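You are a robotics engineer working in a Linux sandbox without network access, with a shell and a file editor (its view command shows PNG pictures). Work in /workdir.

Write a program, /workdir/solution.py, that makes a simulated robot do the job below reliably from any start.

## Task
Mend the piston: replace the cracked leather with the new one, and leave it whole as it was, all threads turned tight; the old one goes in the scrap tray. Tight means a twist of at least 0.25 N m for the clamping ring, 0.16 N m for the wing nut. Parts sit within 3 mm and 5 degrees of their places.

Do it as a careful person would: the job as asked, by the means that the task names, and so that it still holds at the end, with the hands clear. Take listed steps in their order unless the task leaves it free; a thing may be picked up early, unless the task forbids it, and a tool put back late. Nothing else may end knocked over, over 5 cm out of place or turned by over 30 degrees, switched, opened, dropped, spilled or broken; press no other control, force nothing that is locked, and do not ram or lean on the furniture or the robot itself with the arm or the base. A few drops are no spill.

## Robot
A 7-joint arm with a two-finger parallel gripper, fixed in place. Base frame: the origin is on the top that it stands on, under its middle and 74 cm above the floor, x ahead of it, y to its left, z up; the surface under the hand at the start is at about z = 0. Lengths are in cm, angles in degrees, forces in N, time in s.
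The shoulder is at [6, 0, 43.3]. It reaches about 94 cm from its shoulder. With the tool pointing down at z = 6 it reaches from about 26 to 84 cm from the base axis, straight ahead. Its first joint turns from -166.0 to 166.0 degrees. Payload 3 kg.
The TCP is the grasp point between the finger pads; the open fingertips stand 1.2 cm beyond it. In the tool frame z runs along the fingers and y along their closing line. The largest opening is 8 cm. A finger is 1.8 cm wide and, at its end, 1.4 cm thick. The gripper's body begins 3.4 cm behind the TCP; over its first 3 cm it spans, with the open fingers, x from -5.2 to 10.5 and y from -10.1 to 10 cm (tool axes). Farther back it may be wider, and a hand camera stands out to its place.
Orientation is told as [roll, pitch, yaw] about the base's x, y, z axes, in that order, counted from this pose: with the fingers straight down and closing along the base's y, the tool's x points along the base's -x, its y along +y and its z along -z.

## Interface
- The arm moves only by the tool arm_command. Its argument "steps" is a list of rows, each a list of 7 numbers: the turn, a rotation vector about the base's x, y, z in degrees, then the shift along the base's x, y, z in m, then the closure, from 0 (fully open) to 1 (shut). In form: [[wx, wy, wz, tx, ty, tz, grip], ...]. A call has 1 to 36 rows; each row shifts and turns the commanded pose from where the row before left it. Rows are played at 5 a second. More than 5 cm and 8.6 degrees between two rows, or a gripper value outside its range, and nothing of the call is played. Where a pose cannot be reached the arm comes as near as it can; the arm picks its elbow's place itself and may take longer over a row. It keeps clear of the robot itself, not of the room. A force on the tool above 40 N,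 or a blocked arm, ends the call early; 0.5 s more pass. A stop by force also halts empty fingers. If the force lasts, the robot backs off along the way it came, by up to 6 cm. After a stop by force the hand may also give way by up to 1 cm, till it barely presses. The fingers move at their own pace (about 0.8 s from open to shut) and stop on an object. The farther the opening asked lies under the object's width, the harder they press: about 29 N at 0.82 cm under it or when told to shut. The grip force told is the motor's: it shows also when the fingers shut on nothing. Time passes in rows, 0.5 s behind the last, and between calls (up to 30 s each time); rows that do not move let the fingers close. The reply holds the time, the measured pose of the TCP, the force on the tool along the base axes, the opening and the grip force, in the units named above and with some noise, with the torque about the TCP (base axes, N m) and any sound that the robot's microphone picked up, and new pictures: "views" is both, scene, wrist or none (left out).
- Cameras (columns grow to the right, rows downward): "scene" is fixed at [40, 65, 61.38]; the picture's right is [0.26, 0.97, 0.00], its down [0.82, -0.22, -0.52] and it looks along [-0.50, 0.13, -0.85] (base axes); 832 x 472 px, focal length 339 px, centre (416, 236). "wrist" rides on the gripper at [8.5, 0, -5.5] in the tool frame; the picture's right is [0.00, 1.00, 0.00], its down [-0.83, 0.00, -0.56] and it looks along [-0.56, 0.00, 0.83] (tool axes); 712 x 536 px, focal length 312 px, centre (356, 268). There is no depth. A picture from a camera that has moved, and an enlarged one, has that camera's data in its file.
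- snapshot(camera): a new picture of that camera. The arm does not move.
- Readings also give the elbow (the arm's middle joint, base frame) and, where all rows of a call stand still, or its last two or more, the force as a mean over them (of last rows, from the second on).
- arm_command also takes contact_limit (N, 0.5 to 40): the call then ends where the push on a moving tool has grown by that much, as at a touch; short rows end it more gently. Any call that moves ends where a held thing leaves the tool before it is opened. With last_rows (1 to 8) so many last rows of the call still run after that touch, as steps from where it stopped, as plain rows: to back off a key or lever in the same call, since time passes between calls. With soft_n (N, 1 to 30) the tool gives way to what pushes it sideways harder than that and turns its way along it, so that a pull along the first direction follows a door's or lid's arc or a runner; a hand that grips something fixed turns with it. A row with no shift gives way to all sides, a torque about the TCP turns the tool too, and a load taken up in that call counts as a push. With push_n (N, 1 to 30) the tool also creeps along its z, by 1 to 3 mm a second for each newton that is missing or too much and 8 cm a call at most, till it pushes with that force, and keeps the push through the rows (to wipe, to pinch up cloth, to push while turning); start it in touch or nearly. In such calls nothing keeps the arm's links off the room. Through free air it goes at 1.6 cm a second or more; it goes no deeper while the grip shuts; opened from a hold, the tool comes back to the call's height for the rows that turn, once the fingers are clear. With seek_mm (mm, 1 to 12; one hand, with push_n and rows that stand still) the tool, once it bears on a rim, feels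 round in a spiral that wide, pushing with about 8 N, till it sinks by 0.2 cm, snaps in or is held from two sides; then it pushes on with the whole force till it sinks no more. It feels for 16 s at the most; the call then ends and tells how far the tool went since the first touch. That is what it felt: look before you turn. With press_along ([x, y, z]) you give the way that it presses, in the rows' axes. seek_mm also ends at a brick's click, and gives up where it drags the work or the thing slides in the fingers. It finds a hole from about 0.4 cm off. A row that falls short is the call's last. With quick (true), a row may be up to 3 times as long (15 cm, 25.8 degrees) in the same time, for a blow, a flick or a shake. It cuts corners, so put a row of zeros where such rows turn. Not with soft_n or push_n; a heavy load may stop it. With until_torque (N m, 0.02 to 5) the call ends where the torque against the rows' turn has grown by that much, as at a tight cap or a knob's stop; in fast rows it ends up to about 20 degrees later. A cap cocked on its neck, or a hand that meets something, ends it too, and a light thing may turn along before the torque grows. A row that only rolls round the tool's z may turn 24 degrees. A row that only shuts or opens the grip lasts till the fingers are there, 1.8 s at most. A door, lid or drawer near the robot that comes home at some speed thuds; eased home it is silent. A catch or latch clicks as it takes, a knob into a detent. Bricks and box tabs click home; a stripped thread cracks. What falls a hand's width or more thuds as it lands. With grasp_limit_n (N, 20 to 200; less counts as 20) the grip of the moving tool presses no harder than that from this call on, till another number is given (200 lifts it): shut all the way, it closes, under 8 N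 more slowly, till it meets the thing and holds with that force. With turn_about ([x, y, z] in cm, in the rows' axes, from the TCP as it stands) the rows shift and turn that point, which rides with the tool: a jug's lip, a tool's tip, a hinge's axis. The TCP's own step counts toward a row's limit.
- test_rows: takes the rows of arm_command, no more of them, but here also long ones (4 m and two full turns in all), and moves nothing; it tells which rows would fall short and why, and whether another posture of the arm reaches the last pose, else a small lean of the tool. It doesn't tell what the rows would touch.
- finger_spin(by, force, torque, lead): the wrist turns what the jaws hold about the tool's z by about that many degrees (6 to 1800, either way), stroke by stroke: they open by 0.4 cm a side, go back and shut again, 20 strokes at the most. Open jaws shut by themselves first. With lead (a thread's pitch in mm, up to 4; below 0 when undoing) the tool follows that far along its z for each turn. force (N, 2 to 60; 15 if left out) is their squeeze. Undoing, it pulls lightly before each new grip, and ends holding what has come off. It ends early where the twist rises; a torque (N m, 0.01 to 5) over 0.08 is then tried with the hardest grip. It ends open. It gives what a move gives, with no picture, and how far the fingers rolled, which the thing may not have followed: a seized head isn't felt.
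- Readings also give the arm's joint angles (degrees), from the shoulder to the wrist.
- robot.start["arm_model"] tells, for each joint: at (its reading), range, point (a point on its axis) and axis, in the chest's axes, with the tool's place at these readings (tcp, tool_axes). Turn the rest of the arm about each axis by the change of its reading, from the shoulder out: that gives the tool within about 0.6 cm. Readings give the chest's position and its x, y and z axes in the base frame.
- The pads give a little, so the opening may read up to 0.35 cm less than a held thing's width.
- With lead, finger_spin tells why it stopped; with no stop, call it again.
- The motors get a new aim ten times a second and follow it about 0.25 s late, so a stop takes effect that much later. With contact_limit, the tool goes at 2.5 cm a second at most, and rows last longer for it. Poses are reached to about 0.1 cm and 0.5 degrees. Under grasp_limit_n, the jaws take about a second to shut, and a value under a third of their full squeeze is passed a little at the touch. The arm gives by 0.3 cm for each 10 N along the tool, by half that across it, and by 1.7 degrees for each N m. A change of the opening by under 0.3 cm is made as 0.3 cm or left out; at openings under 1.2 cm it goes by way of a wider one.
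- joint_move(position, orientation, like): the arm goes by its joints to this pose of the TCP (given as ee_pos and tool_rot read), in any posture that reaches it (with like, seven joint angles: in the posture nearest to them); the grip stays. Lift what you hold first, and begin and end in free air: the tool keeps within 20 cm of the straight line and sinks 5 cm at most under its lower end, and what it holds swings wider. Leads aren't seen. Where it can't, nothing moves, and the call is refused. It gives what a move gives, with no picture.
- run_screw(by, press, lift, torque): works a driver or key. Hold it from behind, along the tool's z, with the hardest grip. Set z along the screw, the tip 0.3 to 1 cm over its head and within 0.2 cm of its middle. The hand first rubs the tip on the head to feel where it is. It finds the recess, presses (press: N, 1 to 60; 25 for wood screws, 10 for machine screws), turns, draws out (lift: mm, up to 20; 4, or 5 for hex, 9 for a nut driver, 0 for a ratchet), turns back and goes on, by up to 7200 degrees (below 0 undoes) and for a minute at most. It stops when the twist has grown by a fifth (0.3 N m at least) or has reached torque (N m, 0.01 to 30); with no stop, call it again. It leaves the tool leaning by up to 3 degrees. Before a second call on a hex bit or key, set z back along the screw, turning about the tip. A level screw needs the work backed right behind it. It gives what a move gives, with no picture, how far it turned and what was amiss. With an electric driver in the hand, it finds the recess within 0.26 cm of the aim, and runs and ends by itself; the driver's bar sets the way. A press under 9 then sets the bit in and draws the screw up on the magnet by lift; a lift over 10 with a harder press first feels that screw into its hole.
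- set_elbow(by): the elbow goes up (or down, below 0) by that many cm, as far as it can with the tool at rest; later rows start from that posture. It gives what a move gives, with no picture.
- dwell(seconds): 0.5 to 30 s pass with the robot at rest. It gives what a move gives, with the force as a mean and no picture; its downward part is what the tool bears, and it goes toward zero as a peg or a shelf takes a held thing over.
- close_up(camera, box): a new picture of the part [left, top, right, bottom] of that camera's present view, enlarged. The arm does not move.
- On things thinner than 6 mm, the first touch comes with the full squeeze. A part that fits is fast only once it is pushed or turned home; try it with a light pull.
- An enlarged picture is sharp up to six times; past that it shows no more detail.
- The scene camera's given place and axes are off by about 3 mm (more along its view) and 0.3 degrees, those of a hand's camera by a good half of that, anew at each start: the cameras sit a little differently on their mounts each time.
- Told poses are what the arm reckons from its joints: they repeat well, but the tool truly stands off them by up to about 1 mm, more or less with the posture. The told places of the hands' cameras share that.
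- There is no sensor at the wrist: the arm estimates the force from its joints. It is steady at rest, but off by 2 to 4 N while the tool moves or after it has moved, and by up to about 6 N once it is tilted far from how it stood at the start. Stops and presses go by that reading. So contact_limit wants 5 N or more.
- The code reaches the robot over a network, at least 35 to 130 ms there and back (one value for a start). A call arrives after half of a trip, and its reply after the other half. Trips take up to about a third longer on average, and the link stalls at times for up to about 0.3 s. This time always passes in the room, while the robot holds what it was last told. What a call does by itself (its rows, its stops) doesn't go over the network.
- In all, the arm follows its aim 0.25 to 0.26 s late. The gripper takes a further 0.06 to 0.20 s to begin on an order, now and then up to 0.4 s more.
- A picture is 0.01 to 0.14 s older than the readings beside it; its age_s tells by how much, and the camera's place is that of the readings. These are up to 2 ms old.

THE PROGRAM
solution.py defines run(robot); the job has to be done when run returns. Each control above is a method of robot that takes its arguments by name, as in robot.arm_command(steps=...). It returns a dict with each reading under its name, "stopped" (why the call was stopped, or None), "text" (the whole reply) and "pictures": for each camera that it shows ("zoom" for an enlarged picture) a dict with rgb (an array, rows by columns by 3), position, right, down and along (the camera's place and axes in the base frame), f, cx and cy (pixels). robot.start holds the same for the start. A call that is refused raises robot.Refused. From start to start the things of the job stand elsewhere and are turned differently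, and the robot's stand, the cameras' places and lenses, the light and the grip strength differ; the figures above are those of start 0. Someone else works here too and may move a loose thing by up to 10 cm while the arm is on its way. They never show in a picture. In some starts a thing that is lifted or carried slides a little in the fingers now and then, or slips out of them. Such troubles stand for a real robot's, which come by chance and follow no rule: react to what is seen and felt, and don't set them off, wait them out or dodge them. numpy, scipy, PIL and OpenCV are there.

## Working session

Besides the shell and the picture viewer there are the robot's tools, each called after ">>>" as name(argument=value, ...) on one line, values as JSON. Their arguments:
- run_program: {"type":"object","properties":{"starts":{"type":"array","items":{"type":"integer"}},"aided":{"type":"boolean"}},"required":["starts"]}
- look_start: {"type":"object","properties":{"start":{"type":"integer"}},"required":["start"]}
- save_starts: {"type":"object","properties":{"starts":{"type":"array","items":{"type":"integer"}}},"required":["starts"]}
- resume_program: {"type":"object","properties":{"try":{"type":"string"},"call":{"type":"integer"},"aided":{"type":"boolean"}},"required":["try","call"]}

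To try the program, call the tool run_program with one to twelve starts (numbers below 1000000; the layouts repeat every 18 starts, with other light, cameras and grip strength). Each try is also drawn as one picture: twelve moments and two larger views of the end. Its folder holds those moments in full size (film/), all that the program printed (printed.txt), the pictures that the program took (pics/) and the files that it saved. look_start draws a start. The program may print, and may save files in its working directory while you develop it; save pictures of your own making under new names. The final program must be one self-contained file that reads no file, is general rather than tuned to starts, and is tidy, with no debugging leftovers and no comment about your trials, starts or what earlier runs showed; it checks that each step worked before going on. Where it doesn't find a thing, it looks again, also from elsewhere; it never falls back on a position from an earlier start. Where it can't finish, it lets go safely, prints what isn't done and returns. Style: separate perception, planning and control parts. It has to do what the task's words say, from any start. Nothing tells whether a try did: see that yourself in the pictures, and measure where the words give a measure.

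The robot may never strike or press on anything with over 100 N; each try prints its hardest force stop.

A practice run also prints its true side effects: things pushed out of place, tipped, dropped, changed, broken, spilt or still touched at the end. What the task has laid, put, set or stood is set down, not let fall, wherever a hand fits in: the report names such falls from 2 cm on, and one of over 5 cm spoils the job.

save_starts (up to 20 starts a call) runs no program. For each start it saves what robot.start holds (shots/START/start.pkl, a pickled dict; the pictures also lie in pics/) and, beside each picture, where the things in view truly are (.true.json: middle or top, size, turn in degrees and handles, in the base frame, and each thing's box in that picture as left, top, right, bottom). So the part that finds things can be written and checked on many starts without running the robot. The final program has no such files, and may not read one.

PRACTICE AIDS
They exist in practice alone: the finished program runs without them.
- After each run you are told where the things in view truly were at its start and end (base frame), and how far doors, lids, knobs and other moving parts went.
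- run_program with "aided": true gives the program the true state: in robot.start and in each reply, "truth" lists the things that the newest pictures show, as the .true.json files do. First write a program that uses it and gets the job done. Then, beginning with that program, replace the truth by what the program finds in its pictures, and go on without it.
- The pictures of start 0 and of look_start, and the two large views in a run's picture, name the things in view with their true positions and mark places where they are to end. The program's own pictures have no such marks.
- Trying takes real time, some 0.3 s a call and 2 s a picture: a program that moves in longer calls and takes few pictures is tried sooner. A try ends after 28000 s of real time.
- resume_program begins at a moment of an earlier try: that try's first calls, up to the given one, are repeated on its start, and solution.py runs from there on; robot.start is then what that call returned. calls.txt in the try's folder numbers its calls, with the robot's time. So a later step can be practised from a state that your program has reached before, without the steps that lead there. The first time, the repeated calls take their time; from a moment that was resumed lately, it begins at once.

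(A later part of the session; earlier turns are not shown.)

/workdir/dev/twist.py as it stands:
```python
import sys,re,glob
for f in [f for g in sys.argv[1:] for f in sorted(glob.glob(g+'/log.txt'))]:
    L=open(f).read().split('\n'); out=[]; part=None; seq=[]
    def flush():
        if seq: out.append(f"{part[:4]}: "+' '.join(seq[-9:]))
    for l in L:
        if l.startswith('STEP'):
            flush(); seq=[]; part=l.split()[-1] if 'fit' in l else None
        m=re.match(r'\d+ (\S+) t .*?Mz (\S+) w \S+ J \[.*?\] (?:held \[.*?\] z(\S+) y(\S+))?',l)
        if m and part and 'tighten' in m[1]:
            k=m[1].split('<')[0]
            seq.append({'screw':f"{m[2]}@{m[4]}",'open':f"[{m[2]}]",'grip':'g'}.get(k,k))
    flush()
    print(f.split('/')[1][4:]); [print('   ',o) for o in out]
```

```bash
cd /workdir; sed -n 331,620p src/f_job.py
```

```text
                    return
                self.arm.feel_for_hole()
            self.rise_clear(OVER_ROD + part.grip + 0.4)
            self.arm.move_freely(stance, part.point)
        raise Setback(f"the {part.name} does not go over the rod")

    def screw_down(self, part, z):
        """Turns the gripped part down its thread until it is tight; it is at this height or above."""
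        thread, start = part.thread, self.arm.heading
        for stroke in range(math.ceil((z - part.seat + 3 * DOUBT) / thread.lead)):
            free_run = np.clip(360 * (z - part.seat) / thread.pitch - 40, 0, thread.arc)
            if free_run:
                self.screw(part, -free_run, 0.0 if stroke else 0.1, until_torque=0.7)
            if self.tighten(part, start - thread.arc):
                return
            if not stroke and self.arm.comes_up():
                self.carried = part
                raise Setback(f"the {part.name} has not taken its thread")
            z -= thread.lead
            self.regrip(part, max(z, part.seat), start)
        raise Setback(f"the {part.name} does not come tight")

    def tighten(self, part, end):
        """Turns on in small steps, at most to this heading. Tells whether the part came tight.

        The reading drifts as the arm moves, so the twist is taken as what it falls by on letting go.
        """
        slack, felt = None, 0.0
        while self.arm.heading > end + 0.5:
            easy = slack is not None and self.arm.twist - slack < 0.12 and felt < 0.25
            self.screw(part, -min(5.0 if easy else 2.5, self.arm.heading - end))
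            twist = self.arm.twist
            if slack is not None and twist - slack < 0.7 * part.thread.twist:
                slack = min(slack, twist)
                continue
            self.arm.open(self.arm.opening + 1.0)
            slack = self.arm.twist
            felt = twist - slack
            if felt > part.thread.twist:
                return True
            self.close_on(part)
        return False

    # Parts on the table

    def table_stance(self, part, pose):
        headings = self.planner.headings(pose.position, 7.5)
        if part.shape.winged:
            headings = [yaw for yaw in pose.yaw + span(360, 180) if headings[0] - 10 <= yaw <= headings[-1] + 10]
        stances = [Stance(pose.position, heading, part.tilt) for heading in headings]
        costs = np.array([self.planner.clutter(stance.tool(part.point), part.table_width)
                          + 0.002 * abs(stance.heading - self.lean_heading) for stance in stances])
        costs[costs > BLOCKED] = np.inf
        return self.planner.choose(stances, part.point, part.table_width, (part.name,), costs)

    def park(self, part):
        for place in self.planner.parking_places(self.piston.position)[:60:4]:
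            stance = self.table_stance(part, Pose.upright(place, self.piston.yaw))
            if stance:
                break
        else:
            raise Unfinished(f"there is no room to put down the {part.name}")
        self.travel(stance.raised(4.0), part.point)
        point, _ = self.held_point(part)
        if self.arm.lower(0.0, point, beyond=1.0) > 0.8:
            self.planner.note(f"something at {place.round()}", place, 4.0, 3.0)
            raise Setback(f"something is in the way of the {part.name}")
        self.note(part, Pose.upright(at_height(self.arm.tool.outward(point), 0), stance.heading))
        self.release()
        self.arm.rise(4.0)

    def release(self, by=1.2):
        self.carried = None
        self.arm.open(min(self.arm.opening + by, FULL_OPENING))

    def pick_up(self, part):
        for _ in range(4):
            if part not in self.lying:
                self.recover(part)
            elif not self.table_stance(part, self.lying[part]):
                self.recover(part, self.lose(part))
            stance = self.table_stance(part, self.lying[part])
            self.arm.open(part.table_width)
            self.travel(stance.raised(4.0), part.point)
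            picture = self.eye.close(stance.position + part.shape.middle, part.shape.radius + 2.0)
            pose, quality = locate(picture, part.shape, stance.position, 1.5)
            turned = wrapped(pose.yaw - stance.heading, 180) if part.shape.winged else 0.0
            if quality > SURE:
                self.note(part, pose)
                if abs(turned) < 15:
                    break
            else:
                self.find(part, self.views(self.lose(part)))
        else:
            raise Setback(f"the {part.name} is never where it was seen")
        self.arm.move_freely(Stance(pose.position + 3.0 * UP, stance.heading + turned, part.tilt), part.point)
        self.reach_down(part, 0.0, part.point, 0.3)
        self.close_on(part)
        self.carried = part
        self.lose(part)
        self.arm.rise(3.5)

    def reach_down(self, part, z, point, leeway):
        if self.arm.lower(z, point, step=0.25) > z + leeway:
            self.planner.survey.mark_taken(self.planner.fingertips(self.arm.tool, self.arm.opening))
            raise Setback(f"the hand met something on its way to the {part.name}")

    def tray_stance(self, part):
        """A stance for laying the part in the tray; the hand is tilted less, to clear the tray's rim."""
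        places = self.tray.outward(grid(span(2.4, 1.2), span(1.4, 1.4), [TRAY_FLOOR + 0.6]).reshape(-1, 3))
        stances = [Stance(place, heading, tilt) for place in places for tilt in (18.0, 24.0, 30.0)
                   for heading in self.planner.headings(place, 12)]
        costs = np.array([0.12 * apart(stance.position, self.tray.position) + 0.02 * (part.tilt - stance.tilt)
                          + 0.002 * abs(stance.heading - self.arm.heading) for stance in stances])
        stance = self.planner.choose(stances, part.point, part.width + 0.7, (), costs, enough=1.0)
        if not stance:
            raise Setback("the hand cannot get at the scrap tray")
        return stance

    def lay_in_tray(self, part):
        headings = self.planner.headings(self.tray.position, 10)
        above = self.tray.position + 16 * UP
        lookouts = [Stance(above + 9 * direction(heading), heading, 30.0) for heading in headings]
        lookout = self.planner.choose(lookouts, part.point, part.width, (),
                                      0.01 * np.abs(headings - self.tray_stance(part).heading))
        if lookout:
            self.travel(lookout, part.point)
        self.find_tray(itertools.chain([self.eye.wide()], self.views(self.tray.position)))
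        stance = self.tray_stance(part)
        self.travel(stance.raised(3.5), part.point)
        if self.arm.lower(stance.position[2] + 0.3, part.point, beyond=2.0) > stance.position[2] + 1.1:
            raise Setback("the hand met something over the scrap tray")
        self.release(0.6)
        self.arm.rise(5.0)

    def in_tray(self, part):
        self.find_tray(self.views(self.tray.position))
        spots = colour_spots([self.eye.close(self.tray.position, 10.0)], part.shape, self.tray.position, 9)
        return len(spots) and (np.abs(self.tray.inward(spots[0])[:2]) < TRAY_HALF - 2.3).all()

    # Parts that have gone astray

    def masked(self, picture):
        """The picture without the piston and the parts whose places are known."""
        for part, pose in self.lying.items():
            picture = picture.without(pose.outward(part.shape.points))
        return picture.without(self.piston.position + STACK_HULL)

    def look_closely(self, part, place):
        """The pose of a part that lies near the place any way up, seen from two sides, and its quality."""
        stances = [Stance(at_height(place, 16.5) + ahead * direction(heading), heading, tilt)
                   for heading in self.planner.headings(place, 10) for tilt, ahead in ((0.0, -3), (25.0, 9))]
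        pictures = []
        for side in next(self.sides):
            wanted = azimuth(self.piston.position - place) + side
            costs = np.array([0.03 * abs(wrapped(stance.heading - wanted)) + 0.1 * stance.tilt for stance in stances])
            stance = self.planner.choose(stances, TCP, FULL_OPENING, (), costs, enough=1.0)
            if not stance:
                return None, 0.0
            self.travel(stance)
            pictures.append(self.masked(self.eye.close(at_height(place, 1.5), 6.0)))
        pose, quality = locate_astray(pictures, part.shape.all_round(part.marks), place, part.rests)
        was_bare = self.planner.survey.bare(pose.position[None])[0] > 1
        return pose, quality + 0.1 * was_bare

    def search(self, part, last_seen):
        """The pose of a part that may lie anywhere: it is looked for where it was, then wherever its colour shows."""
        def places():
            if last_seen is not None:
                yield last_seen
            spots = colour_spots(list(map(self.masked, self.views())), part.shape, self.piston.position, 45)
            yield from spots[self.planner.survey.room(spots) > 1.5][:4]

        self.arm.open()
        sightings = [(None, FAIRLY_SURE)]
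        for place in places():
            sightings.append(self.look_closely(part, place))
            if sightings[-1][1] > SURE:
                break
        pose, _ = max(sightings, key=lambda item: item[1])
        if not pose:
            raise Setback(f"the {part.name} is not to be seen")
        return pose

    def grip_as_it_lies(self, part, pose):
        holds = list(self.planner.holds(part.shape, pose))
        stances, costs = [hold.stance for hold in holds], np.array([hold.cost for hold in holds])
        stance = self.planner.choose(stances, TCP, part.table_width, ("piston's foot",), costs, enough=1.0)
        if not stance:
            raise Setback(f"the hand cannot get at the {part.name}")
        hold = next(hold for hold in holds if hold.stance is stance)
        self.arm.open(hold.width + 1.4)
        self.travel(stance.raised(4.0))
        self.reach_down(part, stance.position[2], TCP, hold.leeway)
        self.close_on(part, hold)
        return hold

    def set_right(self, part, pose):
        """Moves a part to a free place and puts it down as nearly upright as the hand can turn it. Tells the place."""
        tilt = self.grip_as_it_lies(part, pose).release_tilt
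        held = self.arm.tool.inward(pose.outward(part.shape.points))
        z = self.planner.touchdown(tilt, held) + 0.1
        self.arm.rise(4.0)
        stances = [Stance(at_height(place, z), heading, tilt)
                   for place in self.planner.parking_places(self.piston.position)[:60:6]
                   for heading in self.planner.headings(place, 15)]
        costs = np.array([self.planner.clutter(stance.tool(TCP), part.width) + 0.002 * index
                          + 0.002 * abs(stance.heading - self.arm.heading) for index, stance in enumerate(stances)])
        if stances and tilt > 40:
            second_grips = [replace(stance.at(1.6), tilt=self.planner.HOLDS[0][0]) for stance in stances]
            costs += self.planner.assess(second_grips, TCP, part.table_width)[1].clip(max=4)
        stance = self.planner.choose(stances, TCP, part.clear_width, (), costs)
        if not stance:
            raise Setback(f"there is no room to put down the {part.name}")
        self.travel(stance.raised(3.0))
        self.arm.lower(z, step=0.25)
        place = self.arm.tool.outward(held.mean(0))
        self.arm.open()
        self.arm.rise(5.0)
        return place

    def recover(self, part, place=None):
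        """Finds a part that has gone astray and sees to it that it lies upright where it can be picked up."""
        for _ in range(5):
            pose = self.search(part, place)
            self.ease_elbow()
            flat = Pose.upright(at_height(pose.position, 0), pose.yaw)
            if pose.lean < 4 and pose.position[2] < 0.3 and self.table_stance(part, flat):
                return self.note(part, flat)
            place = self.set_right(part, pose)
        raise Setback(f"the {part.name} does not come to lie upright")

    # The steps

    def take_off(self, part):
        z = self.height_on_rod(part)
        if z:
            self.lift_off(part, z)
            self.park(part)
        elif part not in self.lying:
            self.recover(part)

    def scrap(self, part):
        z = self.height_on_rod(part)
        if z:
            self.lift_off(part, z)
        elif not isinstance(self.trouble, Slipped) and self.in_tray(part):
            return
        else:
            self.pick_up(part)
        self.lay_in_tray(part)
        if not self.in_tray(part):
            raise Setback(f"the {part.name} is not in the tray")

    def fit(self, part):
        z = None if part in self.lying else self.height_on_rod(part)
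        if z and z < part.rest + DOUBT:
            if part.thread:
                self.take_hold(part, self.stroke_stance(part, z, True))
                self.screw_down(part, z - DOUBT / 2)
        else:
            if z:
                self.lift_off(part, z)
            else:
                self.pick_up(part)
            self.slide_on(part)
            self.carried = None
            if part.thread:
                self.screw_down(part, part.rest)
        self.arm.open(part.clear_width)
        self.rise_clear(17.5)
        z = self.height_on_rod(part)
        if not z or z > part.seat + DOUBT:
            raise Setback(f"the {part.name} is not on its seat")


def run(robot):
    job = Job(robot)
    steps = job.steps()
    for index, (_, step, arguments) in enumerate(steps):
        try:
            job.attempt(step, arguments)
        except (Unfinished, robot.Refused) as trouble:
            print(f"Stopped because {trouble}. Not done: " + "; ".join(name for name, _, _ in steps[index:]) + ".")
            for way_out in (job.free_hand, job.put_down_here):
                with contextlib.suppress(Setback, Unfinished, robot.Refused):
                    way_out()
                    break
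            return
    print("The piston has its new leather, and the cracked one is in the scrap tray.")
```

>>> run_program(starts=[63,64,65,66,67,68,69,70,71,72,73,74], aided=true)

```text
start 63: the program ran to its end; ended at 989 s after 543 calls; force stops 0; side effects: none; picture: runs/038_start63/film.png
truly, at the start (base frame, cm): new leather middle [44.7, 41.0, 0.9], turned -83.0 degrees; valve rubber middle [37.0, 23.0, 9.4], turned 0.0 degrees; valve weight middle [37.0, 23.0, 10.4], turned 0.0 degrees; clamping ring middle [37.0, 23.0, 7.8], turned 0.0 degrees; wing nut middle [37.0, 23.0, 13.0], turned 0.0 degrees; cracked leather middle [37.0, 23.0, 6.9], turned 0.0 degrees; pist scrap top [53.7, 22.0, 0.4], turned -156.0 degrees; leaflet middle [4.0, 42.0, 13.3], turned 10.0 degrees; parts rest middle [10.0, 20.0, 1.1], turned 0.0 degrees
truly, at the end (base frame, cm): new leather middle [37.1, 23.0, 6.9], turned -111.0 degrees; valve rubber middle [37.0, 23.0, 9.4], turned 0.0 degrees; valve weight middle [37.0, 22.9, 10.4], turned 0.0 degrees; clamping ring middle [37.0, 23.0, 7.8], turned 84.0 degrees; wing nut middle [37.0, 23.0, 13.0], turned 0.0 degrees; cracked leather middle [53.6, 22.0, 1.3], turned -25.0 degrees; pist scrap top [53.7, 22.0, 0.4], turned -156.0 degrees; scrap tray middle [53.7, 22.0, 1.3], turned -156.0 degrees; parts rest middle [10.0, 20.0, 1.1], turned 0.0 degrees; leaflet middle [4.0, 42.0, 13.3], turned 10.0 degrees
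The piston has its new leather, and the cracked one is in the scrap tray.

start 64: the program ran to its end; ended at 984 s after 543 calls; force stops 0; side effects: none; picture: runs/038_start64/film.png
truly, at the start (base frame, cm): new leather middle [53.4, 29.1, 0.9], turned -144.0 degrees; valve rubber middle [42.0, 23.0, 9.4], turned 0.0 degrees; valve weight middle [42.0, 23.0, 10.4], turned 0.0 degrees; clamping ring middle [42.0, 23.0, 7.8], turned 0.0 degrees; wing nut middle [42.0, 23.0, 13.0], turned 0.0 degrees; cracked leather middle [42.0, 23.0, 6.9], turned 0.0 degrees; pist scrap top [69.4, 26.8, 0.4], turned 126.0 degrees; scrap tray middle [69.4, 26.8, 1.3], turned 126.0 degrees
truly, at the end (base frame, cm): new leather middle [42.1, 22.9, 6.9], turned -171.0 degrees; valve rubber middle [42.0, 22.9, 9.4], turned 0.0 degrees; valve weight middle [42.0, 23.0, 10.4], turned 0.0 degrees; clamping ring middle [42.0, 23.0, 7.8], turned -2.0 degrees; wing nut middle [42.0, 23.0, 13.0], turned 0.0 degrees; cracked leather middle [69.5, 26.6, 1.3], turned 74.0 degrees; pist scrap top [69.4, 26.7, 0.4], turned 126.0 degrees; leaflet middle [23.1, 48.4, 13.3], turned 10.0 degrees; parts rest middle [15.0, 20.0, 1.1], turned 0.0 degrees; scrap tray middle [69.4, 26.7, 1.3], turned 126.0 degrees
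The piston has its new leather, and the cracked one is in the scrap tray.

start 65: the program ran to its end; ended at 1030 s after 604 calls; force stops 0; side effects: none; picture: runs/038_start65/film.png
truly, at the start (base frame, cm): new leather middle [69.0, 15.1, 0.9], turned -44.0 degrees; valve rubber middle [47.0, 18.0, 9.4], turned 0.0 degrees; valve weight middle [47.0, 18.0, 10.4], turned 0.0 degrees; clamping ring middle [47.0, 18.0, 7.8], turned 0.0 degrees; wing nut middle [47.0, 18.0, 13.0], turned 0.0 degrees; cracked leather middle [47.0, 18.0, 6.9], turned 0.0 degrees; pist scrap top [75.0, 29.9, 0.4], turned 36.0 degrees
truly, at the end (base frame, cm): new leather middle [47.0, 18.0, 6.9], turned 26.0 degrees; valve rubber middle [47.0, 18.0, 9.4], turned -1.0 degrees; valve weight middle [47.0, 18.0, 10.4], turned 0.0 degrees; clamping ring middle [47.0, 18.0, 7.8], turned 69.0 degrees; wing nut middle [47.0, 18.0, 13.0], turned 0.0 degrees; cracked leather middle [75.1, 30.2, 1.3], turned -93.0 degrees; pist scrap top [75.0, 29.9, 0.4], turned 36.0 degrees; parts rest middle [20.0, 15.0, 1.1], turned 0.0 degrees; scrap tray middle [75.0, 29.9, 1.3], turned 36.0 degrees
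setback 291 the part slipped from the fingers
The piston has its new leather, and the cracked one is in the scrap tray.

start 66: the program ran to its end; ended at 934 s after 527 calls; force stops 0; side effects: none; picture: runs/038_start66/film.png
truly, at the start (base frame, cm): new leather middle [68.4, 8.8, 0.9], turned -3.0 degrees; valve rubber middle [57.0, 13.0, 9.4], turned 0.0 degrees; valve weight middle [57.0, 13.0, 10.4], turned 0.0 degrees; clamping ring middle [57.0, 13.0, 7.8], turned 0.0 degrees; wing nut middle [57.0, 13.0, 13.0], turned 0.0 degrees; cracked leather middle [57.0, 13.0, 6.9], turned 0.0 degrees; pist scrap top [89.9, 12.9, 0.4], turned 16.0 degrees; leaflet middle [27.5, 37.7, 13.3], turned 17.0 degrees; parts rest middle [30.0, 10.0, 1.1], turned 0.0 degrees
truly, at the end (base frame, cm): new leather middle [57.0, 13.0, 6.9], turned 31.0 degrees; valve rubber middle [57.0, 13.0, 9.4], turned 0.0 degrees; valve weight middle [56.9, 13.0, 10.4], turned -1.0 degrees; clamping ring middle [57.0, 13.0, 7.8], turned 80.0 degrees; wing nut middle [57.0, 13.0, 13.0], turned 0.0 degrees; cracked leather middle [87.7, 12.2, 1.3], turned 164.0 degrees; pist scrap top [89.9, 12.9, 0.4], turned 16.0 degrees; parts rest middle [30.0, 10.0, 1.1], turned 0.0 degrees; leaflet middle [27.5, 37.7, 13.3], turned 17.0 degrees; scrap tray middle [89.9, 12.9, 1.3], turned 16.0 degrees
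The piston has its new leather, and the cracked one is in the scrap tray.

start 67: the program ran to its end; ended at 1158 s after 626 calls; force stops 0; side effects: none; picture: runs/038_start67/film.png
truly, at the start (base frame, cm): new leather middle [63.1, 26.7, 0.9], turned -83.0 degrees; valve rubber middle [47.0, 18.0, 9.4], turned 0.0 degrees; valve weight middle [47.0, 18.0, 10.4], turned 0.0 degrees; clamping ring middle [47.0, 18.0, 7.8], turned 0.0 degrees; wing nut middle [47.0, 18.0, 13.0], turned 0.0 degrees; cracked leather middle [47.0, 18.0, 6.9], turned 0.0 degrees; pist scrap top [82.2, 26.1, 0.4], turned -34.0 degrees; parts rest middle [20.0, 15.0, 1.1], turned 0.0 degrees; leaflet middle [20.2, 38.4, 13.3], turned 12.0 degrees
truly, at the end (base frame, cm): new leather middle [47.0, 18.0, 6.9], turned -37.0 degrees; valve rubber middle [47.0, 18.0, 9.4], turned 7.0 degrees; valve weight middle [47.0, 18.0, 10.4], turned 0.0 degrees; clamping ring middle [47.0, 18.0, 7.8], turned 79.0 degrees; wing nut middle [47.0, 18.0, 13.0], turned 0.0 degrees; cracked leather middle [82.2, 26.3, 1.3], turned -173.0 degrees; pist scrap top [82.3, 26.1, 0.4], turned -34.0 degrees; leaflet middle [20.2, 38.4, 13.3], turned 12.0 degrees; parts rest middle [20.0, 15.0, 1.1], turned 0.0 degrees
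setback 436 the part slipped from the fingers
setback 460 the arm was held up: the pose is out of reach
setback 482 the arm was held up: the pose is out of reach
The piston has its new leather, and the cracked one is in the scrap tray.

start 68: the program ran to its end; ended at 981 s after 536 calls; force stops 0; side effects: none; picture: runs/038_start68/film.png
truly, at the start (base frame, cm): new leather middle [75.6, 7.3, 0.9], turned -167.0 degrees; valve rubber middle [57.0, 13.0, 9.4], turned 0.0 degrees; valve weight middle [57.0, 13.0, 10.4], turned 0.0 degrees; clamping ring middle [57.0, 13.0, 7.8], turned 0.0 degrees; wing nut middle [57.0, 13.0, 13.0], turned 0.0 degrees; cracked leather middle [57.0, 13.0, 6.9], turned 0.0 degrees; pist scrap top [89.7, 11.8, 0.4], turned -176.0 degrees; parts rest middle [30.0, 10.0, 1.1], turned 0.0 degrees
truly, at the end (base frame, cm): new leather middle [57.1, 13.0, 6.9], turned -74.0 degrees; valve rubber middle [57.0, 13.0, 9.4], turned 0.0 degrees; valve weight middle [57.0, 13.0, 10.4], turned 0.0 degrees; clamping ring middle [57.0, 13.0, 7.8], turned 68.0 degrees; wing nut middle [57.0, 13.0, 13.0], turned 0.0 degrees; cracked leather middle [87.3, 11.6, 1.3], turned 173.0 degrees; pist scrap top [89.8, 11.8, 0.4], turned -176.0 degrees; parts rest middle [30.0, 10.0, 1.1], turned 0.0 degrees; leaflet middle [35.1, 41.5, 13.3], turned 1.0 degrees; scrap tray middle [89.8, 11.8, 1.3], turned -176.0 degrees
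The piston has its new leather, and the cracked one is in the scrap tray.

start 69: the program ran to its end; ended at 951 s after 542 calls; force stops 0; side effects: none; picture: runs/038_start69/film.png
truly, at the start (base frame, cm): new leather middle [75.0, 23.6, 0.9], turned 84.0 degrees; valve rubber middle [57.0, 28.0, 9.4], turned 0.0 degrees; valve weight middle [57.0, 28.0, 10.4], turned 0.0 degrees; clamping ring middle [57.0, 28.0, 7.8], turned 0.0 degrees; wing nut middle [57.0, 28.0, 13.0], turned 0.0 degrees; cracked leather middle [57.0, 28.0, 6.9], turned 0.0 degrees; pist scrap top [89.7, 16.9, 0.4], turned -5.0 degrees
truly, at the end (base frame, cm): new leather middle [57.0, 27.9, 6.9], turned 178.0 degrees; valve rubber middle [57.0, 28.0, 9.4], turned -2.0 degrees; valve weight middle [57.1, 28.0, 10.4], turned -1.0 degrees; clamping ring middle [57.0, 28.0, 7.8], turned 83.0 degrees; wing nut middle [57.0, 28.0, 13.0], turned -1.0 degrees; cracked leather middle [87.4, 17.1, 1.3], turned -173.0 degrees; pist scrap top [89.8, 17.0, 0.4], turned -5.0 degrees; leaflet middle [39.3, 52.5, 13.3], turned 16.0 degrees; parts rest middle [30.0, 25.0, 1.1], turned 0.0 degrees
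The piston has its new leather, and the cracked one is in the scrap tray.

start 70: the program ran to its end; ended at 992 s after 538 calls; force stops 0; side effects: none; picture: runs/038_start70/film.png
truly, at the start (base frame, cm): new leather middle [74.4, 14.8, 0.9], turned -42.0 degrees; valve rubber middle [52.0, 18.0, 9.4], turned 0.0 degrees; valve weight middle [52.0, 18.0, 10.4], turned 0.0 degrees; clamping ring middle [52.0, 18.0, 7.8], turned 0.0 degrees; wing nut middle [52.0, 18.0, 13.0], turned 0.0 degrees; cracked leather middle [52.0, 18.0, 6.9], turned 0.0 degrees; pist scrap top [88.2, 8.0, 0.4], turned 21.0 degrees
truly, at the end (base frame, cm): new leather middle [52.1, 18.0, 6.9], turned -135.0 degrees; valve rubber middle [52.1, 17.9, 9.4], turned 0.0 degrees; valve weight middle [52.0, 18.0, 10.4], turned 0.0 degrees; clamping ring middle [52.0, 18.0, 7.8], turned 77.0 degrees; wing nut middle [52.0, 18.0, 13.0], turned 0.0 degrees; cracked leather middle [87.3, 7.4, 1.3], turned 162.0 degrees; pist scrap top [88.3, 8.0, 0.4], turned 21.0 degrees; parts rest middle [25.0, 15.0, 1.1], turned 0.0 degrees; leaflet middle [30.5, 45.9, 13.3], turned -11.0 degrees
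The piston has its new leather, and the cracked one is in the scrap tray.

start 71: the program ran to its end; ended at 980 s after 545 calls; force stops 0; side effects: none; picture: runs/038_start71/film.png
truly, at the start (base frame, cm): new leather middle [55.4, 14.0, 0.9], turned 34.0 degrees; valve rubber middle [47.0, 18.0, 9.4], turned 0.0 degrees; valve weight middle [47.0, 18.0, 10.4], turned 0.0 degrees; clamping ring middle [47.0, 18.0, 7.8], turned 0.0 degrees; wing nut middle [47.0, 18.0, 13.0], turned 0.0 degrees; cracked leather middle [47.0, 18.0, 6.9], turned 0.0 degrees; pist scrap top [69.4, 25.5, 0.4], turned 17.0 degrees
truly, at the end (base frame, cm): new leather middle [47.0, 18.0, 6.9], turned 65.0 degrees; valve rubber middle [47.1, 18.0, 9.4], turned 0.0 degrees; valve weight middle [47.0, 18.0, 10.4], turned 1.0 degrees; clamping ring middle [47.0, 18.0, 7.8], turned 83.0 degrees; wing nut middle [47.0, 18.0, 13.0], turned 0.0 degrees; cracked leather middle [69.4, 25.5, 1.3], turned -52.0 degrees; pist scrap top [69.4, 25.5, 0.4], turned 17.0 degrees; scrap tray middle [69.4, 25.5, 1.3], turned 17.0 degrees; parts rest middle [20.0, 15.0, 1.1], turned 0.0 degrees; leaflet middle [20.7, 42.9, 13.3], turned 20.0 degrees
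The piston has its new leather, and the cracked one is in the scrap tray.

start 72: the program ran to its end; ended at 976 s after 549 calls; force stops 0; side effects: none; picture: runs/038_start72/film.png
truly, at the start (base frame, cm): new leather middle [28.3, 59.8, 0.9], turned -61.0 degrees; valve rubber middle [20.5, 46.0, 9.4], turned 45.0 degrees; valve weight middle [20.5, 46.0, 10.4], turned 45.0 degrees; clamping ring middle [20.5, 46.0, 7.8], turned 45.0 degrees; wing nut middle [20.5, 46.0, 13.0], turned 45.0 degrees; cracked leather middle [20.5, 46.0, 6.9], turned 45.0 degrees; pist scrap top [41.9, 75.2, 0.4], turned 83.0 degrees; parts rest middle [3.5, 24.7, 1.1], turned 45.0 degrees
truly, at the end (base frame, cm): new leather middle [20.5, 46.0, 6.9], turned 16.0 degrees; valve rubber middle [20.6, 45.9, 9.4], turned 46.0 degrees; valve weight middle [20.5, 46.0, 10.4], turned 53.0 degrees; clamping ring middle [20.5, 46.0, 7.8], turned 127.0 degrees; wing nut middle [20.5, 46.0, 13.0], turned 45.0 degrees; cracked leather middle [42.0, 74.1, 1.3], turned -144.0 degrees; pist scrap top [41.9, 75.2, 0.4], turned 83.0 degrees; leaflet middle [-11.2, 55.1, 13.3], turned 36.0 degrees; parts rest middle [3.5, 24.7, 1.1], turned 45.0 degrees
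The piston has its new leather, and the cracked one is in the scrap tray.

start 73: the program ran to its end; ended at 987 s after 546 calls; force stops 0; side effects: none; picture: runs/038_start73/film.png
truly, at the start (base frame, cm): new leather middle [70.6, 5.1, 0.9], turned -84.0 degrees; valve rubber middle [57.0, 13.0, 9.4], turned 0.0 degrees; valve weight middle [57.0, 13.0, 10.4], turned 0.0 degrees; clamping ring middle [57.0, 13.0, 7.8], turned 0.0 degrees; wing nut middle [57.0, 13.0, 13.0], turned 0.0 degrees; cracked leather middle [57.0, 13.0, 6.9], turned 0.0 degrees; pist scrap top [82.3, 13.6, 0.4], turned 104.0 degrees
truly, at the end (base frame, cm): new leather middle [57.1, 13.0, 6.9], turned 33.0 degrees; valve rubber middle [57.0, 12.9, 9.4], turned 0.0 degrees; valve weight middle [57.1, 13.0, 10.4], turned 0.0 degrees; clamping ring middle [57.0, 13.0, 7.8], turned 71.0 degrees; wing nut middle [57.0, 13.0, 13.0], turned 0.0 degrees; cracked leather middle [82.4, 13.5, 1.3], turned 121.0 degrees; pist scrap top [82.4, 13.6, 0.4], turned 104.0 degrees; scrap tray middle [82.4, 13.6, 1.3], turned 104.0 degrees; parts rest middle [30.0, 10.0, 1.1], turned 0.0 degrees
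The piston has its new leather, and the cracked one is in the scrap tray.

start 74: the program ran to its end; ended at 1015 s after 548 calls; force stops 0; side effects: none; picture: runs/038_start74/film.png
truly, at the start (base frame, cm): new leather middle [59.8, 31.0, 0.9], turned 36.0 degrees; valve rubber middle [42.0, 23.0, 9.4], turned 0.0 degrees; valve weight middle [42.0, 23.0, 10.4], turned 0.0 degrees; clamping ring middle [42.0, 23.0, 7.8], turned 0.0 degrees; wing nut middle [42.0, 23.0, 13.0], turned 0.0 degrees; cracked leather middle [42.0, 23.0, 6.9], turned 0.0 degrees; pist scrap top [69.3, 10.7, 0.4], turned 98.0 degrees; scrap tray middle [69.3, 10.7, 1.3], turned 98.0 degrees
truly, at the end (base frame, cm): new leather middle [42.0, 23.0, 6.9], turned 34.0 degrees; valve rubber middle [42.0, 22.9, 9.4], turned 7.0 degrees; valve weight middle [42.0, 23.0, 10.4], turned -1.0 degrees; clamping ring middle [42.0, 23.0, 7.8], turned -2.0 degrees; wing nut middle [42.0, 23.0, 13.0], turned 180.0 degrees; cracked leather middle [69.4, 10.7, 1.3], turned -48.0 degrees; pist scrap top [69.3, 10.7, 0.4], turned 98.0 degrees; parts rest middle [15.0, 20.0, 1.1], turned 0.0 degrees; leaflet middle [18.9, 48.3, 13.3], turned 10.0 degrees; scrap tray middle [69.3, 10.7, 1.3], turned 98.0 degrees
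The piston has its new leather, and the cracked one is in the scrap tray.
```

```bash
cd /workdir; grep -n -E "STEP|SETBACK|SEE|ELBOW|MOVED" runs/038_start67/log.txt | sed -n '/fit/,$p' | cut -c1-210 | tail -50; echo; awk '$1>=430 && $1<=490' runs/038_start67/log.txt | grep -E "^[0-9]" | cut -c1-230
```

```text
265:STEP fit new leather
269:  SEE locate new leather q 0.77 at [63.03, 26.7, 0.0] yaw 0 lean 0.0 err [-0.07, 0.0, -0.05] true tilt 0 yaw -83.0 pic 265 0.0s
278:  SEE locate_held new leather q 0.79 at [47.09, 18.18, 14.62] yaw -0 lean 0.5 err [-0.02, 0.08, -0.03] true tilt 0 yaw -37.0 pic 274 0.3s
286:  SEE locate_on_rod new leather q 0.69 at [46.99, 18.04, 5.81] yaw 0 lean 0.0 err [-0.01, 0.04, -0.24] true tilt 0 yaw -37.0 pic 282 0.0s
287:STEP fit clamping ring
291:  SEE locate clamping ring q 0.89 at [37.97, 3.15, 0.0] yaw 0 lean 0.0 err [-0.03, 0.05, 0.0] true tilt 0 yaw -13.0 pic 286 0.0s
300:  SEE locate_held clamping ring q 0.85 at [47.14, 18.25, 14.61] yaw 45 lean 1.3 err [0.02, 0.12, -0.09] true tilt 1 yaw 90.0 pic 295 0.2s
392:  SEE locate_on_rod clamping ring q 0.76 at [46.99, 18.04, 6.39] yaw 0 lean 0.0 err [-0.01, 0.04, -0.01] true tilt 0 yaw 79.0 pic 387 0.0s
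393:STEP fit valve rubber
397:  SEE locate valve rubber q 0.89 at [63.25, 15.69, 0.0] yaw 0 lean 0.0 err [-0.05, 0.09, -0.05] true tilt 0 yaw 18.0 pic 391 0.0s
406:  SEE locate_held valve rubber q 0.87 at [47.11, 18.12, 14.56] yaw 0 lean 0.6 err [0.01, 0.02, 0.01] true tilt 1 yaw 7.0 pic 400 0.2s
413:  SEE locate_on_rod valve rubber q 0.77 at [46.99, 18.04, 9.2] yaw 0 lean 0.0 err [-0.01, 0.04, 0.05] true tilt 0 yaw 7.0 pic 407 0.0s
414:STEP fit valve weight
418:  SEE locate valve weight q 0.75 at [48.44, 1.57, 0.0] yaw 0 lean 0.0 err [-0.06, 0.07, -0.05] true tilt 0 yaw -17.0 pic 411 0.0s
427:  SEE locate_held valve weight q 0.74 at [47.03, 18.1, 14.67] yaw 0 lean 0.3 err [0.04, 0.1, 0.02] true tilt 0 yaw 0.0 pic 420 0.3s
434:  SEE locate_on_rod valve weight q 0.69 at [46.99, 18.04, 9.75] yaw 0 lean 0.0 err [-0.01, 0.04, 0.1] true tilt 0 yaw 0.0 pic 427 0.0s
435:STEP fit wing nut
439:  SEE locate wing nut q 0.80 at [58.95, 6.16, 0.0] yaw 1 lean 0.0 err [-0.05, 0.06, -0.0] true tilt 0 yaw -180.0 pic 431 0.1s
445:  !!SETBACK the part slipped from the fingers [59.0, 6.1, 1.2] yaw -180.0 tilt 0
448:STEP fit wing nut
452:  SEE locate_on_rod wing nut q 0.45 at [46.99, 18.04, 11.42] yaw 36 lean 0.0 err [-12.01, 11.94, 11.42] true tilt 0 yaw -180.0 pic 442 0.1s
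455:  SEE locate_on_rod wing nut q 0.46 at [46.99, 18.04, 11.49] yaw 138 lean 0.0 err [-12.01, 11.94, 11.49] true tilt 0 yaw -180.0 pic 445 0.1s
467:  !!SETBACK the arm was held up: the pose is out of reach [59.0, 6.1, 1.2] yaw -180.0 tilt 0
469:STEP fit wing nut
472:  SEE locate_on_rod wing nut q 0.45 at [46.99, 18.04, 11.41] yaw 37 lean 0.0 err [-12.01, 11.94, 11.41] true tilt 0 yaw -180.0 pic 464 0.1s
475:  SEE locate_on_rod wing nut q 0.47 at [46.99, 18.04, 11.49] yaw 145 lean 0.0 err [-12.01, 11.94, 11.49] true tilt 0 yaw -180.0 pic 467 0.1s
487:  !!SETBACK the arm was held up: the pose is out of reach [59.0, 6.1, 1.2] yaw -180.0 tilt 0
491:  ELBOW t: [0.3, 19.8, 23.7] | contact_force: [-0.3, 1.4, 1.7] | moment: [-0.15, 0.03, -0.1] | gripper_width: 8.0 | grasp_force: 0.1 | joint angles: [20.9, -2.0, 2.6, 126.1, 0.3, 75.6, -0.3] | elbow: [12.49
493:STEP fit wing nut
495:  SEE locate_on_rod wing nut q 0.44 at [46.99, 18.04, 11.45] yaw 31 lean 0.0 err [-12.01, 11.94, 11.45] true tilt 0 yaw -180.0 pic 488 0.1s
498:  SEE locate_on_rod wing nut q 0.45 at [46.99, 18.04, 11.44] yaw 71 lean 0.0 err [-12.01, 11.94, 11.44] true tilt 0 yaw -180.0 pic 491 0.1s
515:  SEE locate_astray wing nut q 0.50 at [79.83, 25.3, 0.9] yaw 120 lean 90.0 err [21.88, 19.8, -0.3] true tilt 0 yaw -180.0 pic 513 10.2s
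520:  SEE locate_astray wing nut q 0.82 at [58.95, 6.2, -0.06] yaw 1 lean 0.0 err [-0.05, 0.1, -0.06] true tilt 0 yaw -180.0 pic 519 10.0s
524:  SEE locate wing nut q 0.80 at [59.0, 6.15, 0.0] yaw 1 lean 0.0 err [0.0, 0.05, -0.0] true tilt 0 yaw -180.0 pic 523 0.1s
533:  SEE locate_held wing nut q 0.84 at [47.03, 18.18, 14.59] yaw -179 lean 0.1 err [0.03, 0.08, 0.09] true tilt 0 yaw 1.0 pic 532 0.2s
626:  SEE locate_on_rod wing nut q 0.78 at [46.99, 18.04, 11.8] yaw -0 lean 0.0 err [-0.01, 0.04, -0.0] true tilt 0 yaw 0.0 pic 625 0.1s
627:STEP withdraw None

430 move_freely<travel<pick_up t 820.6 [58.9, 6.12, 5.37] [0.0, 0.1, 0.1] F [-0.8, 0.6, 1.1] Mz 0.03 w 3.97 J [0, 42, 5, 124, -14, 15, 17]   
432 move_freely<pick_up<fit t 821.9 [58.96, 6.12, 4.43] [0.0, 0.1, 0.6] F [-1.0, 1.4, 0.1] Mz -0.09 w 3.97 J [0, 44, 5, 123, -14, 14, 16]   
433 lower<reach_down<pick_up t 824.9 [59.01, 6.17, 1.92] [0.0, 0.1, 0.6] F [-1.3, 2.4, -0.3] Mz -0.18 w 3.97 J [1, 48, 4, 121, -14, 12, 17]   
434 lower<reach_down<pick_up t 827.1 [58.95, 6.15, 1.41] [0.0, 0.1, 0.6] F [0.4, 2.2, -1.4] Mz -0.22 w 3.97 J [1, 48, 4, 120, -14, 12, 17]   
435 grip<close_on<pick_up t 828.4 [58.94, 6.15, 1.39] [0.0, 0.1, 0.6] F [0.4, 2.3, -1.3] Mz -0.22 w 1.94 J [1, 48, 4, 120, -14, 12, 17] held [-0.06, 0.05, 0.19] z1.2 y-180.0 t0  
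436 rise<pick_up<fit t 830.8 [58.99, 6.18, 4.87] [0.0, 0.1, 0.6] F [0.4, 1.2, -1.1] Mz -0.3 w 0.0 J [0, 43, 5, 123, -14, 14, 16] held [-0.02, -0.08, 3.67] z1.2 y-180.0 t0  in row 9: the held thing left the tool; the commanded pose
437 open<free_hand<_attempt t 831.8 [58.99, 6.18, 4.86] [0.0, 0.1, 0.6] F [0.4, 1.4, -1.1] Mz -0.3 w 0.99 J [0, 43, 5, 123, -14, 14, 16]   
438 rise<rise_clear<free_hand t 833.6 [59.0, 6.12, 7.06] [0.0, 0.1, 0.6] F [-0.6, 1.2, -1.1] Mz -0.01 w 0.99 J [-1, 40, 6, 125, -13, 16, 16]   
439 move_freely<travel<height_on_rod t 835.5 [58.96, 6.16, 22.05] [0.0, 0.0, 0.6] F [-0.3, 1.2, -0.4] Mz -0.17 w 0.99 J [-6, 18, 12, 131, -7, 32, 11]   
440 move_freely<travel<height_on_rod t 837.5 [46.95, 18.12, 22.08] [-0.2, -0.3, -0.2] F [0.3, 1.0, -0.1] Mz -0.11 w 0.99 J [5, 7, 18, 148, -6, 26, 28]   
441 move_freely<travel<height_on_rod t 838.7 [47.01, 18.02, 17.53] [0.0, 0.3, -0.7] F [-0.3, 2.2, -0.4] Mz 0.09 w 0.99 J [7, 15, 15, 146, -11, 20, 32]   
443 move_freely<travel<height_on_rod t 842.4 [47.04, 18.0, 17.48] [-0.1, 0.2, 100.1] F [0.6, 1.4, 0.4] Mz -0.14 w 0.99 J [-12, 18, 32, 146, -26, 21, -57]   
444 move_freely<travel<height_on_rod t 843.4 [47.07, 18.0, 17.48] [0.4, 0.0, 99.4] F [0.5, 1.1, 0.0] Mz -0.17 w 0.99 J [-13, 18, 32, 146, -26, 22, -57]   
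446 open<search<recover t 845.0 [46.97, 18.02, 17.48] [0.3, -0.1, 99.4] F [0.3, 1.7, -0.2] Mz -0.16 w 8.0 J [-13, 18, 32, 146, -26, 22, -57]   
447 move_freely<travel<view t 847.2 [46.97, 18.08, 38.03] [-0.2, 0.1, 99.4] F [-0.4, 1.0, -1.0] Mz -0.07 w 8.0 J [-19, -18, 42, 141, 15, 53, -87]   
448 move_freely<travel<view t 850.1 [48.85, 18.83, 38.01] [-0.1, 19.8, 23.8] F [-0.9, 0.6, -0.7] Mz -0.06 w 8.0 J [-35, 2, 59, 122, -2, 76, 2]   
449 move_freely<travel<view t 851.2 [48.84, 18.84, 38.01] [-0.1, 19.7, 24.0] F [-0.8, 0.8, -0.6] Mz -0.06 w 8.0 J [-35, 2, 59, 122, -2, 76, 1]   
451 move_freely<travel<view t 853.6 [47.06, 37.76, 37.91] [0.0, 20.4, 42.6] F [0.0, 0.3, -0.5] Mz -0.09 w 8.0 J [-8, 29, 59, 101, -21, 86, 16]   
452 move_freely<travel<view t 854.6 [47.07, 37.74, 38.04] [0.1, 20.2, 42.5] F [0.2, 0.8, -1.0] Mz -0.09 w 8.0 J [-8, 29, 59, 101, -21, 86, 16]   
454 move_freely<travel<view t 857.3 [66.4, 26.57, 37.98] [0.3, 19.9, 24.1] F [-1.4, 2.1, -0.8] Mz -0.07 w 8.0 J [-4, 45, 45, 69, -26, 97, 13]   
455 move_freely<travel<view t 858.4 [66.38, 26.59, 38.09] [0.1, 19.9, 23.6] F [-0.5, 1.2, -0.2] Mz -0.03 w 8.0 J [-5, 46, 46, 68, -27, 98, 14]   
457 move_freely<travel<view t 861.4 [56.92, 0.6, 38.01] [-0.1, 20.0, 0.6] F [-0.4, 2.2, -1.3] Mz 0.09 w 8.0 J [-44, 12, 47, 113, -8, 79, 6]   
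458 move_freely<travel<view t 862.4 [56.93, 0.64, 38.02] [-0.1, 19.9, 0.5] F [-0.1, 1.8, -0.7] Mz 0.08 w 8.0 J [-44, 12, 47, 113, -8, 79, 6]   
460 move_freely<travel<look_closely t 866.4 [81.15, 23.89, 37.94] [-0.1, 0.8, 78.5] F [-1.7, 1.3, -0.7] Mz -0.02 w 8.0 J [6, 65, 42, 29, -38, 92, -53]  !!SHORT 
461 open<free_hand<_attempt t 867.2 [81.16, 23.87, 37.93] [-0.1, 0.8, 78.4] F [-1.6, 1.1, -0.5] Mz -0.02 w 8.0 J [6, 65, 42, 30, -38, 92, -53]   
462 move_freely<travel<height_on_rod t 871.0 [46.94, 17.94, 37.95] [0.4, -0.2, -0.5] F [0.3, 1.4, -0.8] Mz -0.02 w 8.0 J [-29, -22, 52, 141, 21, 54, 8]   
463 move_freely<travel<height_on_rod t 873.2 [47.0, 18.07, 17.54] [-0.2, 0.0, -0.4] F [-1.3, 2.0, 0.1] Mz -0.05 w 8.0 J [-24, 21, 42, 145, -36, 24, 50]   
465 move_freely<travel<height_on_rod t 876.8 [47.03, 18.04, 17.53] [-0.1, 0.0, 99.6] F [-0.8, 0.9, -0.1] Mz -0.12 w 8.0 J [-42, 31, 58, 143, -55, 32, -37]   
466 move_freely<travel<height_on_rod t 877.9 [47.01, 18.05, 17.53] [-0.1, 0.0, 99.4] F [-0.9, 0.9, -0.1] Mz -0.11 w 8.0 J [-42, 31, 58, 143, -55, 32, -37]   
468 open<search<recover t 878.9 [47.01, 18.05, 17.53] [-0.1, 0.0, 99.4] F [-0.6, 1.1, -0.1] Mz -0.11 w 8.0 J [-42, 31, 58, 143, -55, 32, -37]   
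469 move_freely<travel<view t 881.1 [46.89, 18.03, 38.01] [0.3, -0.2, 99.9] F [-1.4, 1.5, -1.1] Mz -0.31 w 8.0 J [-86, 34, 114, 139, -36, 62, -49]   
470 move_freely<travel<view t 883.9 [48.85, 18.88, 37.98] [0.3, 20.0, 23.8] F [-2.1, 1.1, -1.1] Mz -0.01 w 8.0 J [-83, -5, 106, 122, 5, 77, -4]   
471 move_freely<travel<view t 884.9 [48.87, 18.85, 37.99] [0.2, 20.0, 24.0] F [-2.0, 0.9, -1.2] Mz -0.01 w 8.0 J [-83, -5, 106, 122, 4, 77, -4]   
473 move_freely<travel<view t 887.3 [47.14, 37.7, 37.97] [-0.3, 19.7, 42.4] F [0.0, 1.7, -0.1] Mz -0.04 w 8.0 J [-89, -26, 124, 101, 19, 84, -14]   
474 move_freely<travel<view t 888.3 [47.1, 37.76, 38.05] [-0.1, 20.1, 42.4] F [-0.8, 1.8, -0.4] Mz 0.01 w 8.0 J [-89, -27, 124, 101, 19, 85, -14]   
476 move_freely<travel<view t 891.0 [66.45, 26.58, 37.93] [-0.1, 20.2, 24.0] F [-1.1, 1.9, -1.1] Mz -0.02 w 8.0 J [-124, -49, 127, 67, 32, 100, -17]   
477 move_freely<travel<view t 892.0 [66.41, 26.58, 38.03] [-0.1, 20.2, 23.8] F [-1.2, 2.7, -0.8] Mz 0.11 w 8.0 J [-124, -49, 127, 68, 32, 100, -17]   
479 move_freely<travel<view t 895.0 [56.94, 0.65, 37.99] [0.3, 19.8, 0.4] F [-1.1, 1.1, -0.2] Mz 0.03 w 8.0 J [-112, -25, 105, 112, 21, 82, -17]   
480 move_freely<travel<view t 896.0 [56.94, 0.59, 38.03] [-0.1, 19.9, 0.6] F [-1.2, 1.7, -0.3] Mz -0.01 w 8.0 J [-112, -25, 105, 112, 21, 82, -17]   
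482 move_freely<travel<look_closely t 899.7 [81.2, 23.94, 37.99] [-0.1, 0.7, 78.5] F [-0.3, 1.7, 0.4] Mz -0.01 w 8.0 J [-152, -66, 143, 27, 33, 92, -67]  !!SHORT 
483 open<free_hand<_attempt t 900.5 [81.19, 23.96, 38.01] [-0.1, 0.6, 78.5] F [-0.3, 2.0, 0.5] Mz -0.01 w 8.0 J [-152, -66, 143, 27, 33, 92, -67]   
484 move_freely<travel<ease_elbow t 904.1 [46.95, 17.97, 38.03] [0.1, 19.9, 23.8] F [-0.5, 1.6, -0.7] Mz 0.19 w 8.0 J [-70, -46, 82, 123, 38, 90, -33]   
485 move_freely<travel<ease_elbow t 905.1 [47.04, 18.02, 38.03] [0.1, 19.9, 23.9] F [-0.3, 1.3, -1.0] Mz 0.11 w 8.0 J [-71, -46, 82, 123, 38, 90, -33]   
486 unwind<ease_elbow<_attempt t 908.7 [47.06, 18.0, 37.98] [0.3, 19.8, 23.7] F [-0.3, 1.4, 1.7] Mz -0.1 w 8.0 J [21, -2, 3, 126, 0, 76, 0]   
487 move_freely<travel<height_on_rod t 911.0 [46.96, 18.12, 17.48] [-0.2, 0.3, 23.7] F [-2.0, 1.2, 0.1] Mz 0.04 w 8.0 J [24, 14, 0, 147, 0, 19, 1]   
489 move_freely<travel<height_on_rod t 914.6 [47.0, 18.08, 17.5] [-0.2, 0.0, 124.0] F [-0.8, 2.1, -0.7] Mz -0.18 w 8.0 J [3, 15, 18, 147, -14, 19, -90]   
490 move_freely<travel<height_on_rod t 915.6 [46.99, 18.11, 17.51] [-0.2, -0.1, 123.7] F [-0.9, 1.7, -0.9] Mz -0.14 w 8.0 J [3, 15, 18, 147, -14, 19, -90]   
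```

```bash
cd /workdir; python3 dev/gaps.py 'runs/038*' 2>&1 | tail -30; python3 dev/twist.py 'runs/038*' 2>&1 | tail -30
```

```text
038_start63 | leaflet 7.6 call 276 ball 9 | barrel 4.8 call 264 ball 31 | piston 4.7 call 428 ball 3
038_start64 | leaflet 6.1 call 264 ball 17 | barrel 7.6 call 245 ball 18 | piston 4.1 call 118 ball 3
038_start65 | leaflet 9.0 call 460 ball 8 | barrel 10.1 call 253 ball 27 | piston 4.5 call 481 ball 3
038_start66 | leaflet 10.5 call 403 ball 8 | barrel 15.3 call 132 ball 28 | piston 1.8 call 253 ball 1
038_start67 | leaflet 7.9 call 174 ball 28 | barrel 8.9 call 507 ball 11 | piston 3.9 call 394 ball 0
038_start68 | leaflet 10.3 call 349 ball 28 | barrel 17.1 call 233 ball 17 | piston 1.6 call 255 ball 1
038_start69 | leaflet 10.2 call 343 ball 28 | barrel 20.1 call 343 ball 31 | piston 4.8 call 97 ball 3
038_start70 | leaflet 6.0 call 191 ball 28 | barrel 12.2 call 268 ball 31 | piston 4.7 call 441 ball 3
038_start71 | leaflet 14.0 call 315 ball 28 | barrel 16.8 call 255 ball 17 | piston 4.6 call 444 ball 3
038_start72 | leaflet 5.6 call 261 ball 8 | barrel 7.9 call 261 ball 31 | piston 3.9 call 444 ball 3
038_start73 | leaflet 11.3 call 402 ball 8 | barrel 14.5 call 250 ball 11 | piston 4.7 call 255 ball 0
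038_start74 | leaflet 10.5 call 318 ball 28 | barrel 9.4 call 271 ball 28 | piston 3.9 call 429 ball 3
start65
    ring: g 0.73@71.0 [0.17] g 0.69@70.0 [0.11] g 0.93@69.0 [0.2]
    nut: 0.14@0.0 0.09@0.0 0.0@0.0 0.26@0.0 0.41@0.0 [0.04] g 0.84@0.0 [0.05]
start66
    ring: g 0.26@84.0 [-0.21] g 0.26@82.0 [-0.09] g 0.42@80.0 [-0.24]
    nut: 0.12@8.0 0.27@6.0 0.2@4.0 0.12@1.0 0.26@0.0 [0.01] g 0.52@0.0 [-0.04]
start67
    ring: -0.06@95.0 0.0@90.0 0.34@87.0 [0.26] g 0.56@83.0 0.59@81.0 0.79@79.0 [0.09]
    nut: 0.07@0.0 0.02@0.0 -0.14@0.0 -0.04@0.0 0.02@0.0 0.08@0.0 0.19@0.0 0.58@0.0 [-0.09]
start68
    ring: 0.25@77.0 [0.22] g 0.33@73.0 0.7@69.0 [0.13] g 0.86@68.0 [0.06]
    nut: 0.26@0.0 0.25@0.0 0.23@0.0 0.14@0.0 0.09@0.0 0.03@0.0 0.33@0.0 0.91@0.0 [-0.04]
start69
    ring: 0.17@92.0 [-0.03] g 0.61@87.0 [0.18] g 0.48@85.0 0.7@83.0 [0.08]
    nut: 0.1@-1.0 0.02@-1.0 0.01@-1.0 0.15@-1.0 0.47@-1.0 [0.04] g 0.96@-2.0 [-0.02]
start70
    ring: 0.02@85.0 [-0.14] g 0.33@81.0 [-0.01] g 0.29@79.0 0.52@77.0 [-0.1]
    nut: 0.2@0.0 0.01@0.0 0.11@0.0 -0.08@0.0 -0.1@0.0 0.01@0.0 0.19@0.0 0.65@0.0 [-0.15]
start71
    ring: g 0.42@86.0 [-0.08] g 0.52@84.0 [-0.07] g 0.66@83.0 [-0.11]
    nut: -0.02@0.0 0.05@0.0 0.09@0.0 0.22@0.0 0.43@0.0 [0.01] g 0.87@0.0 [0.07]
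start72
    ring: -0.06@141.0 0.12@138.0 0.42@136.0 [0.37] g 0.5@131.0 0.74@129.0 0.89@127.0 [0.17]
    nut: 0.23@45.0 0.14@45.0 0.07@45.0 0.31@45.0 0.52@45.0 [0.06] g 0.91@45.0 [0.13]
start73
    ring: g 0.61@72.0 [0.04] g 0.68@71.0 [0.09] g 0.74@71.0 [0.08]
    nut: 0.15@0.0 0.13@0.0 0.13@0.0 0.28@0.0 0.49@0.0 [0.13] g 0.92@0.0 [0.05]
start74
    ring: -0.01@6.0 [-0.1] g 0.3@1.0 0.5@0.0 [-0.05] g 0.55@-2.0 [-0.06]
    nut: 0.04@180.0 -0.05@180.0 -0.01@180.0 0.06@180.0 0.38@180.0 [-0.06] g 0.91@180.0 [-0.02]
```

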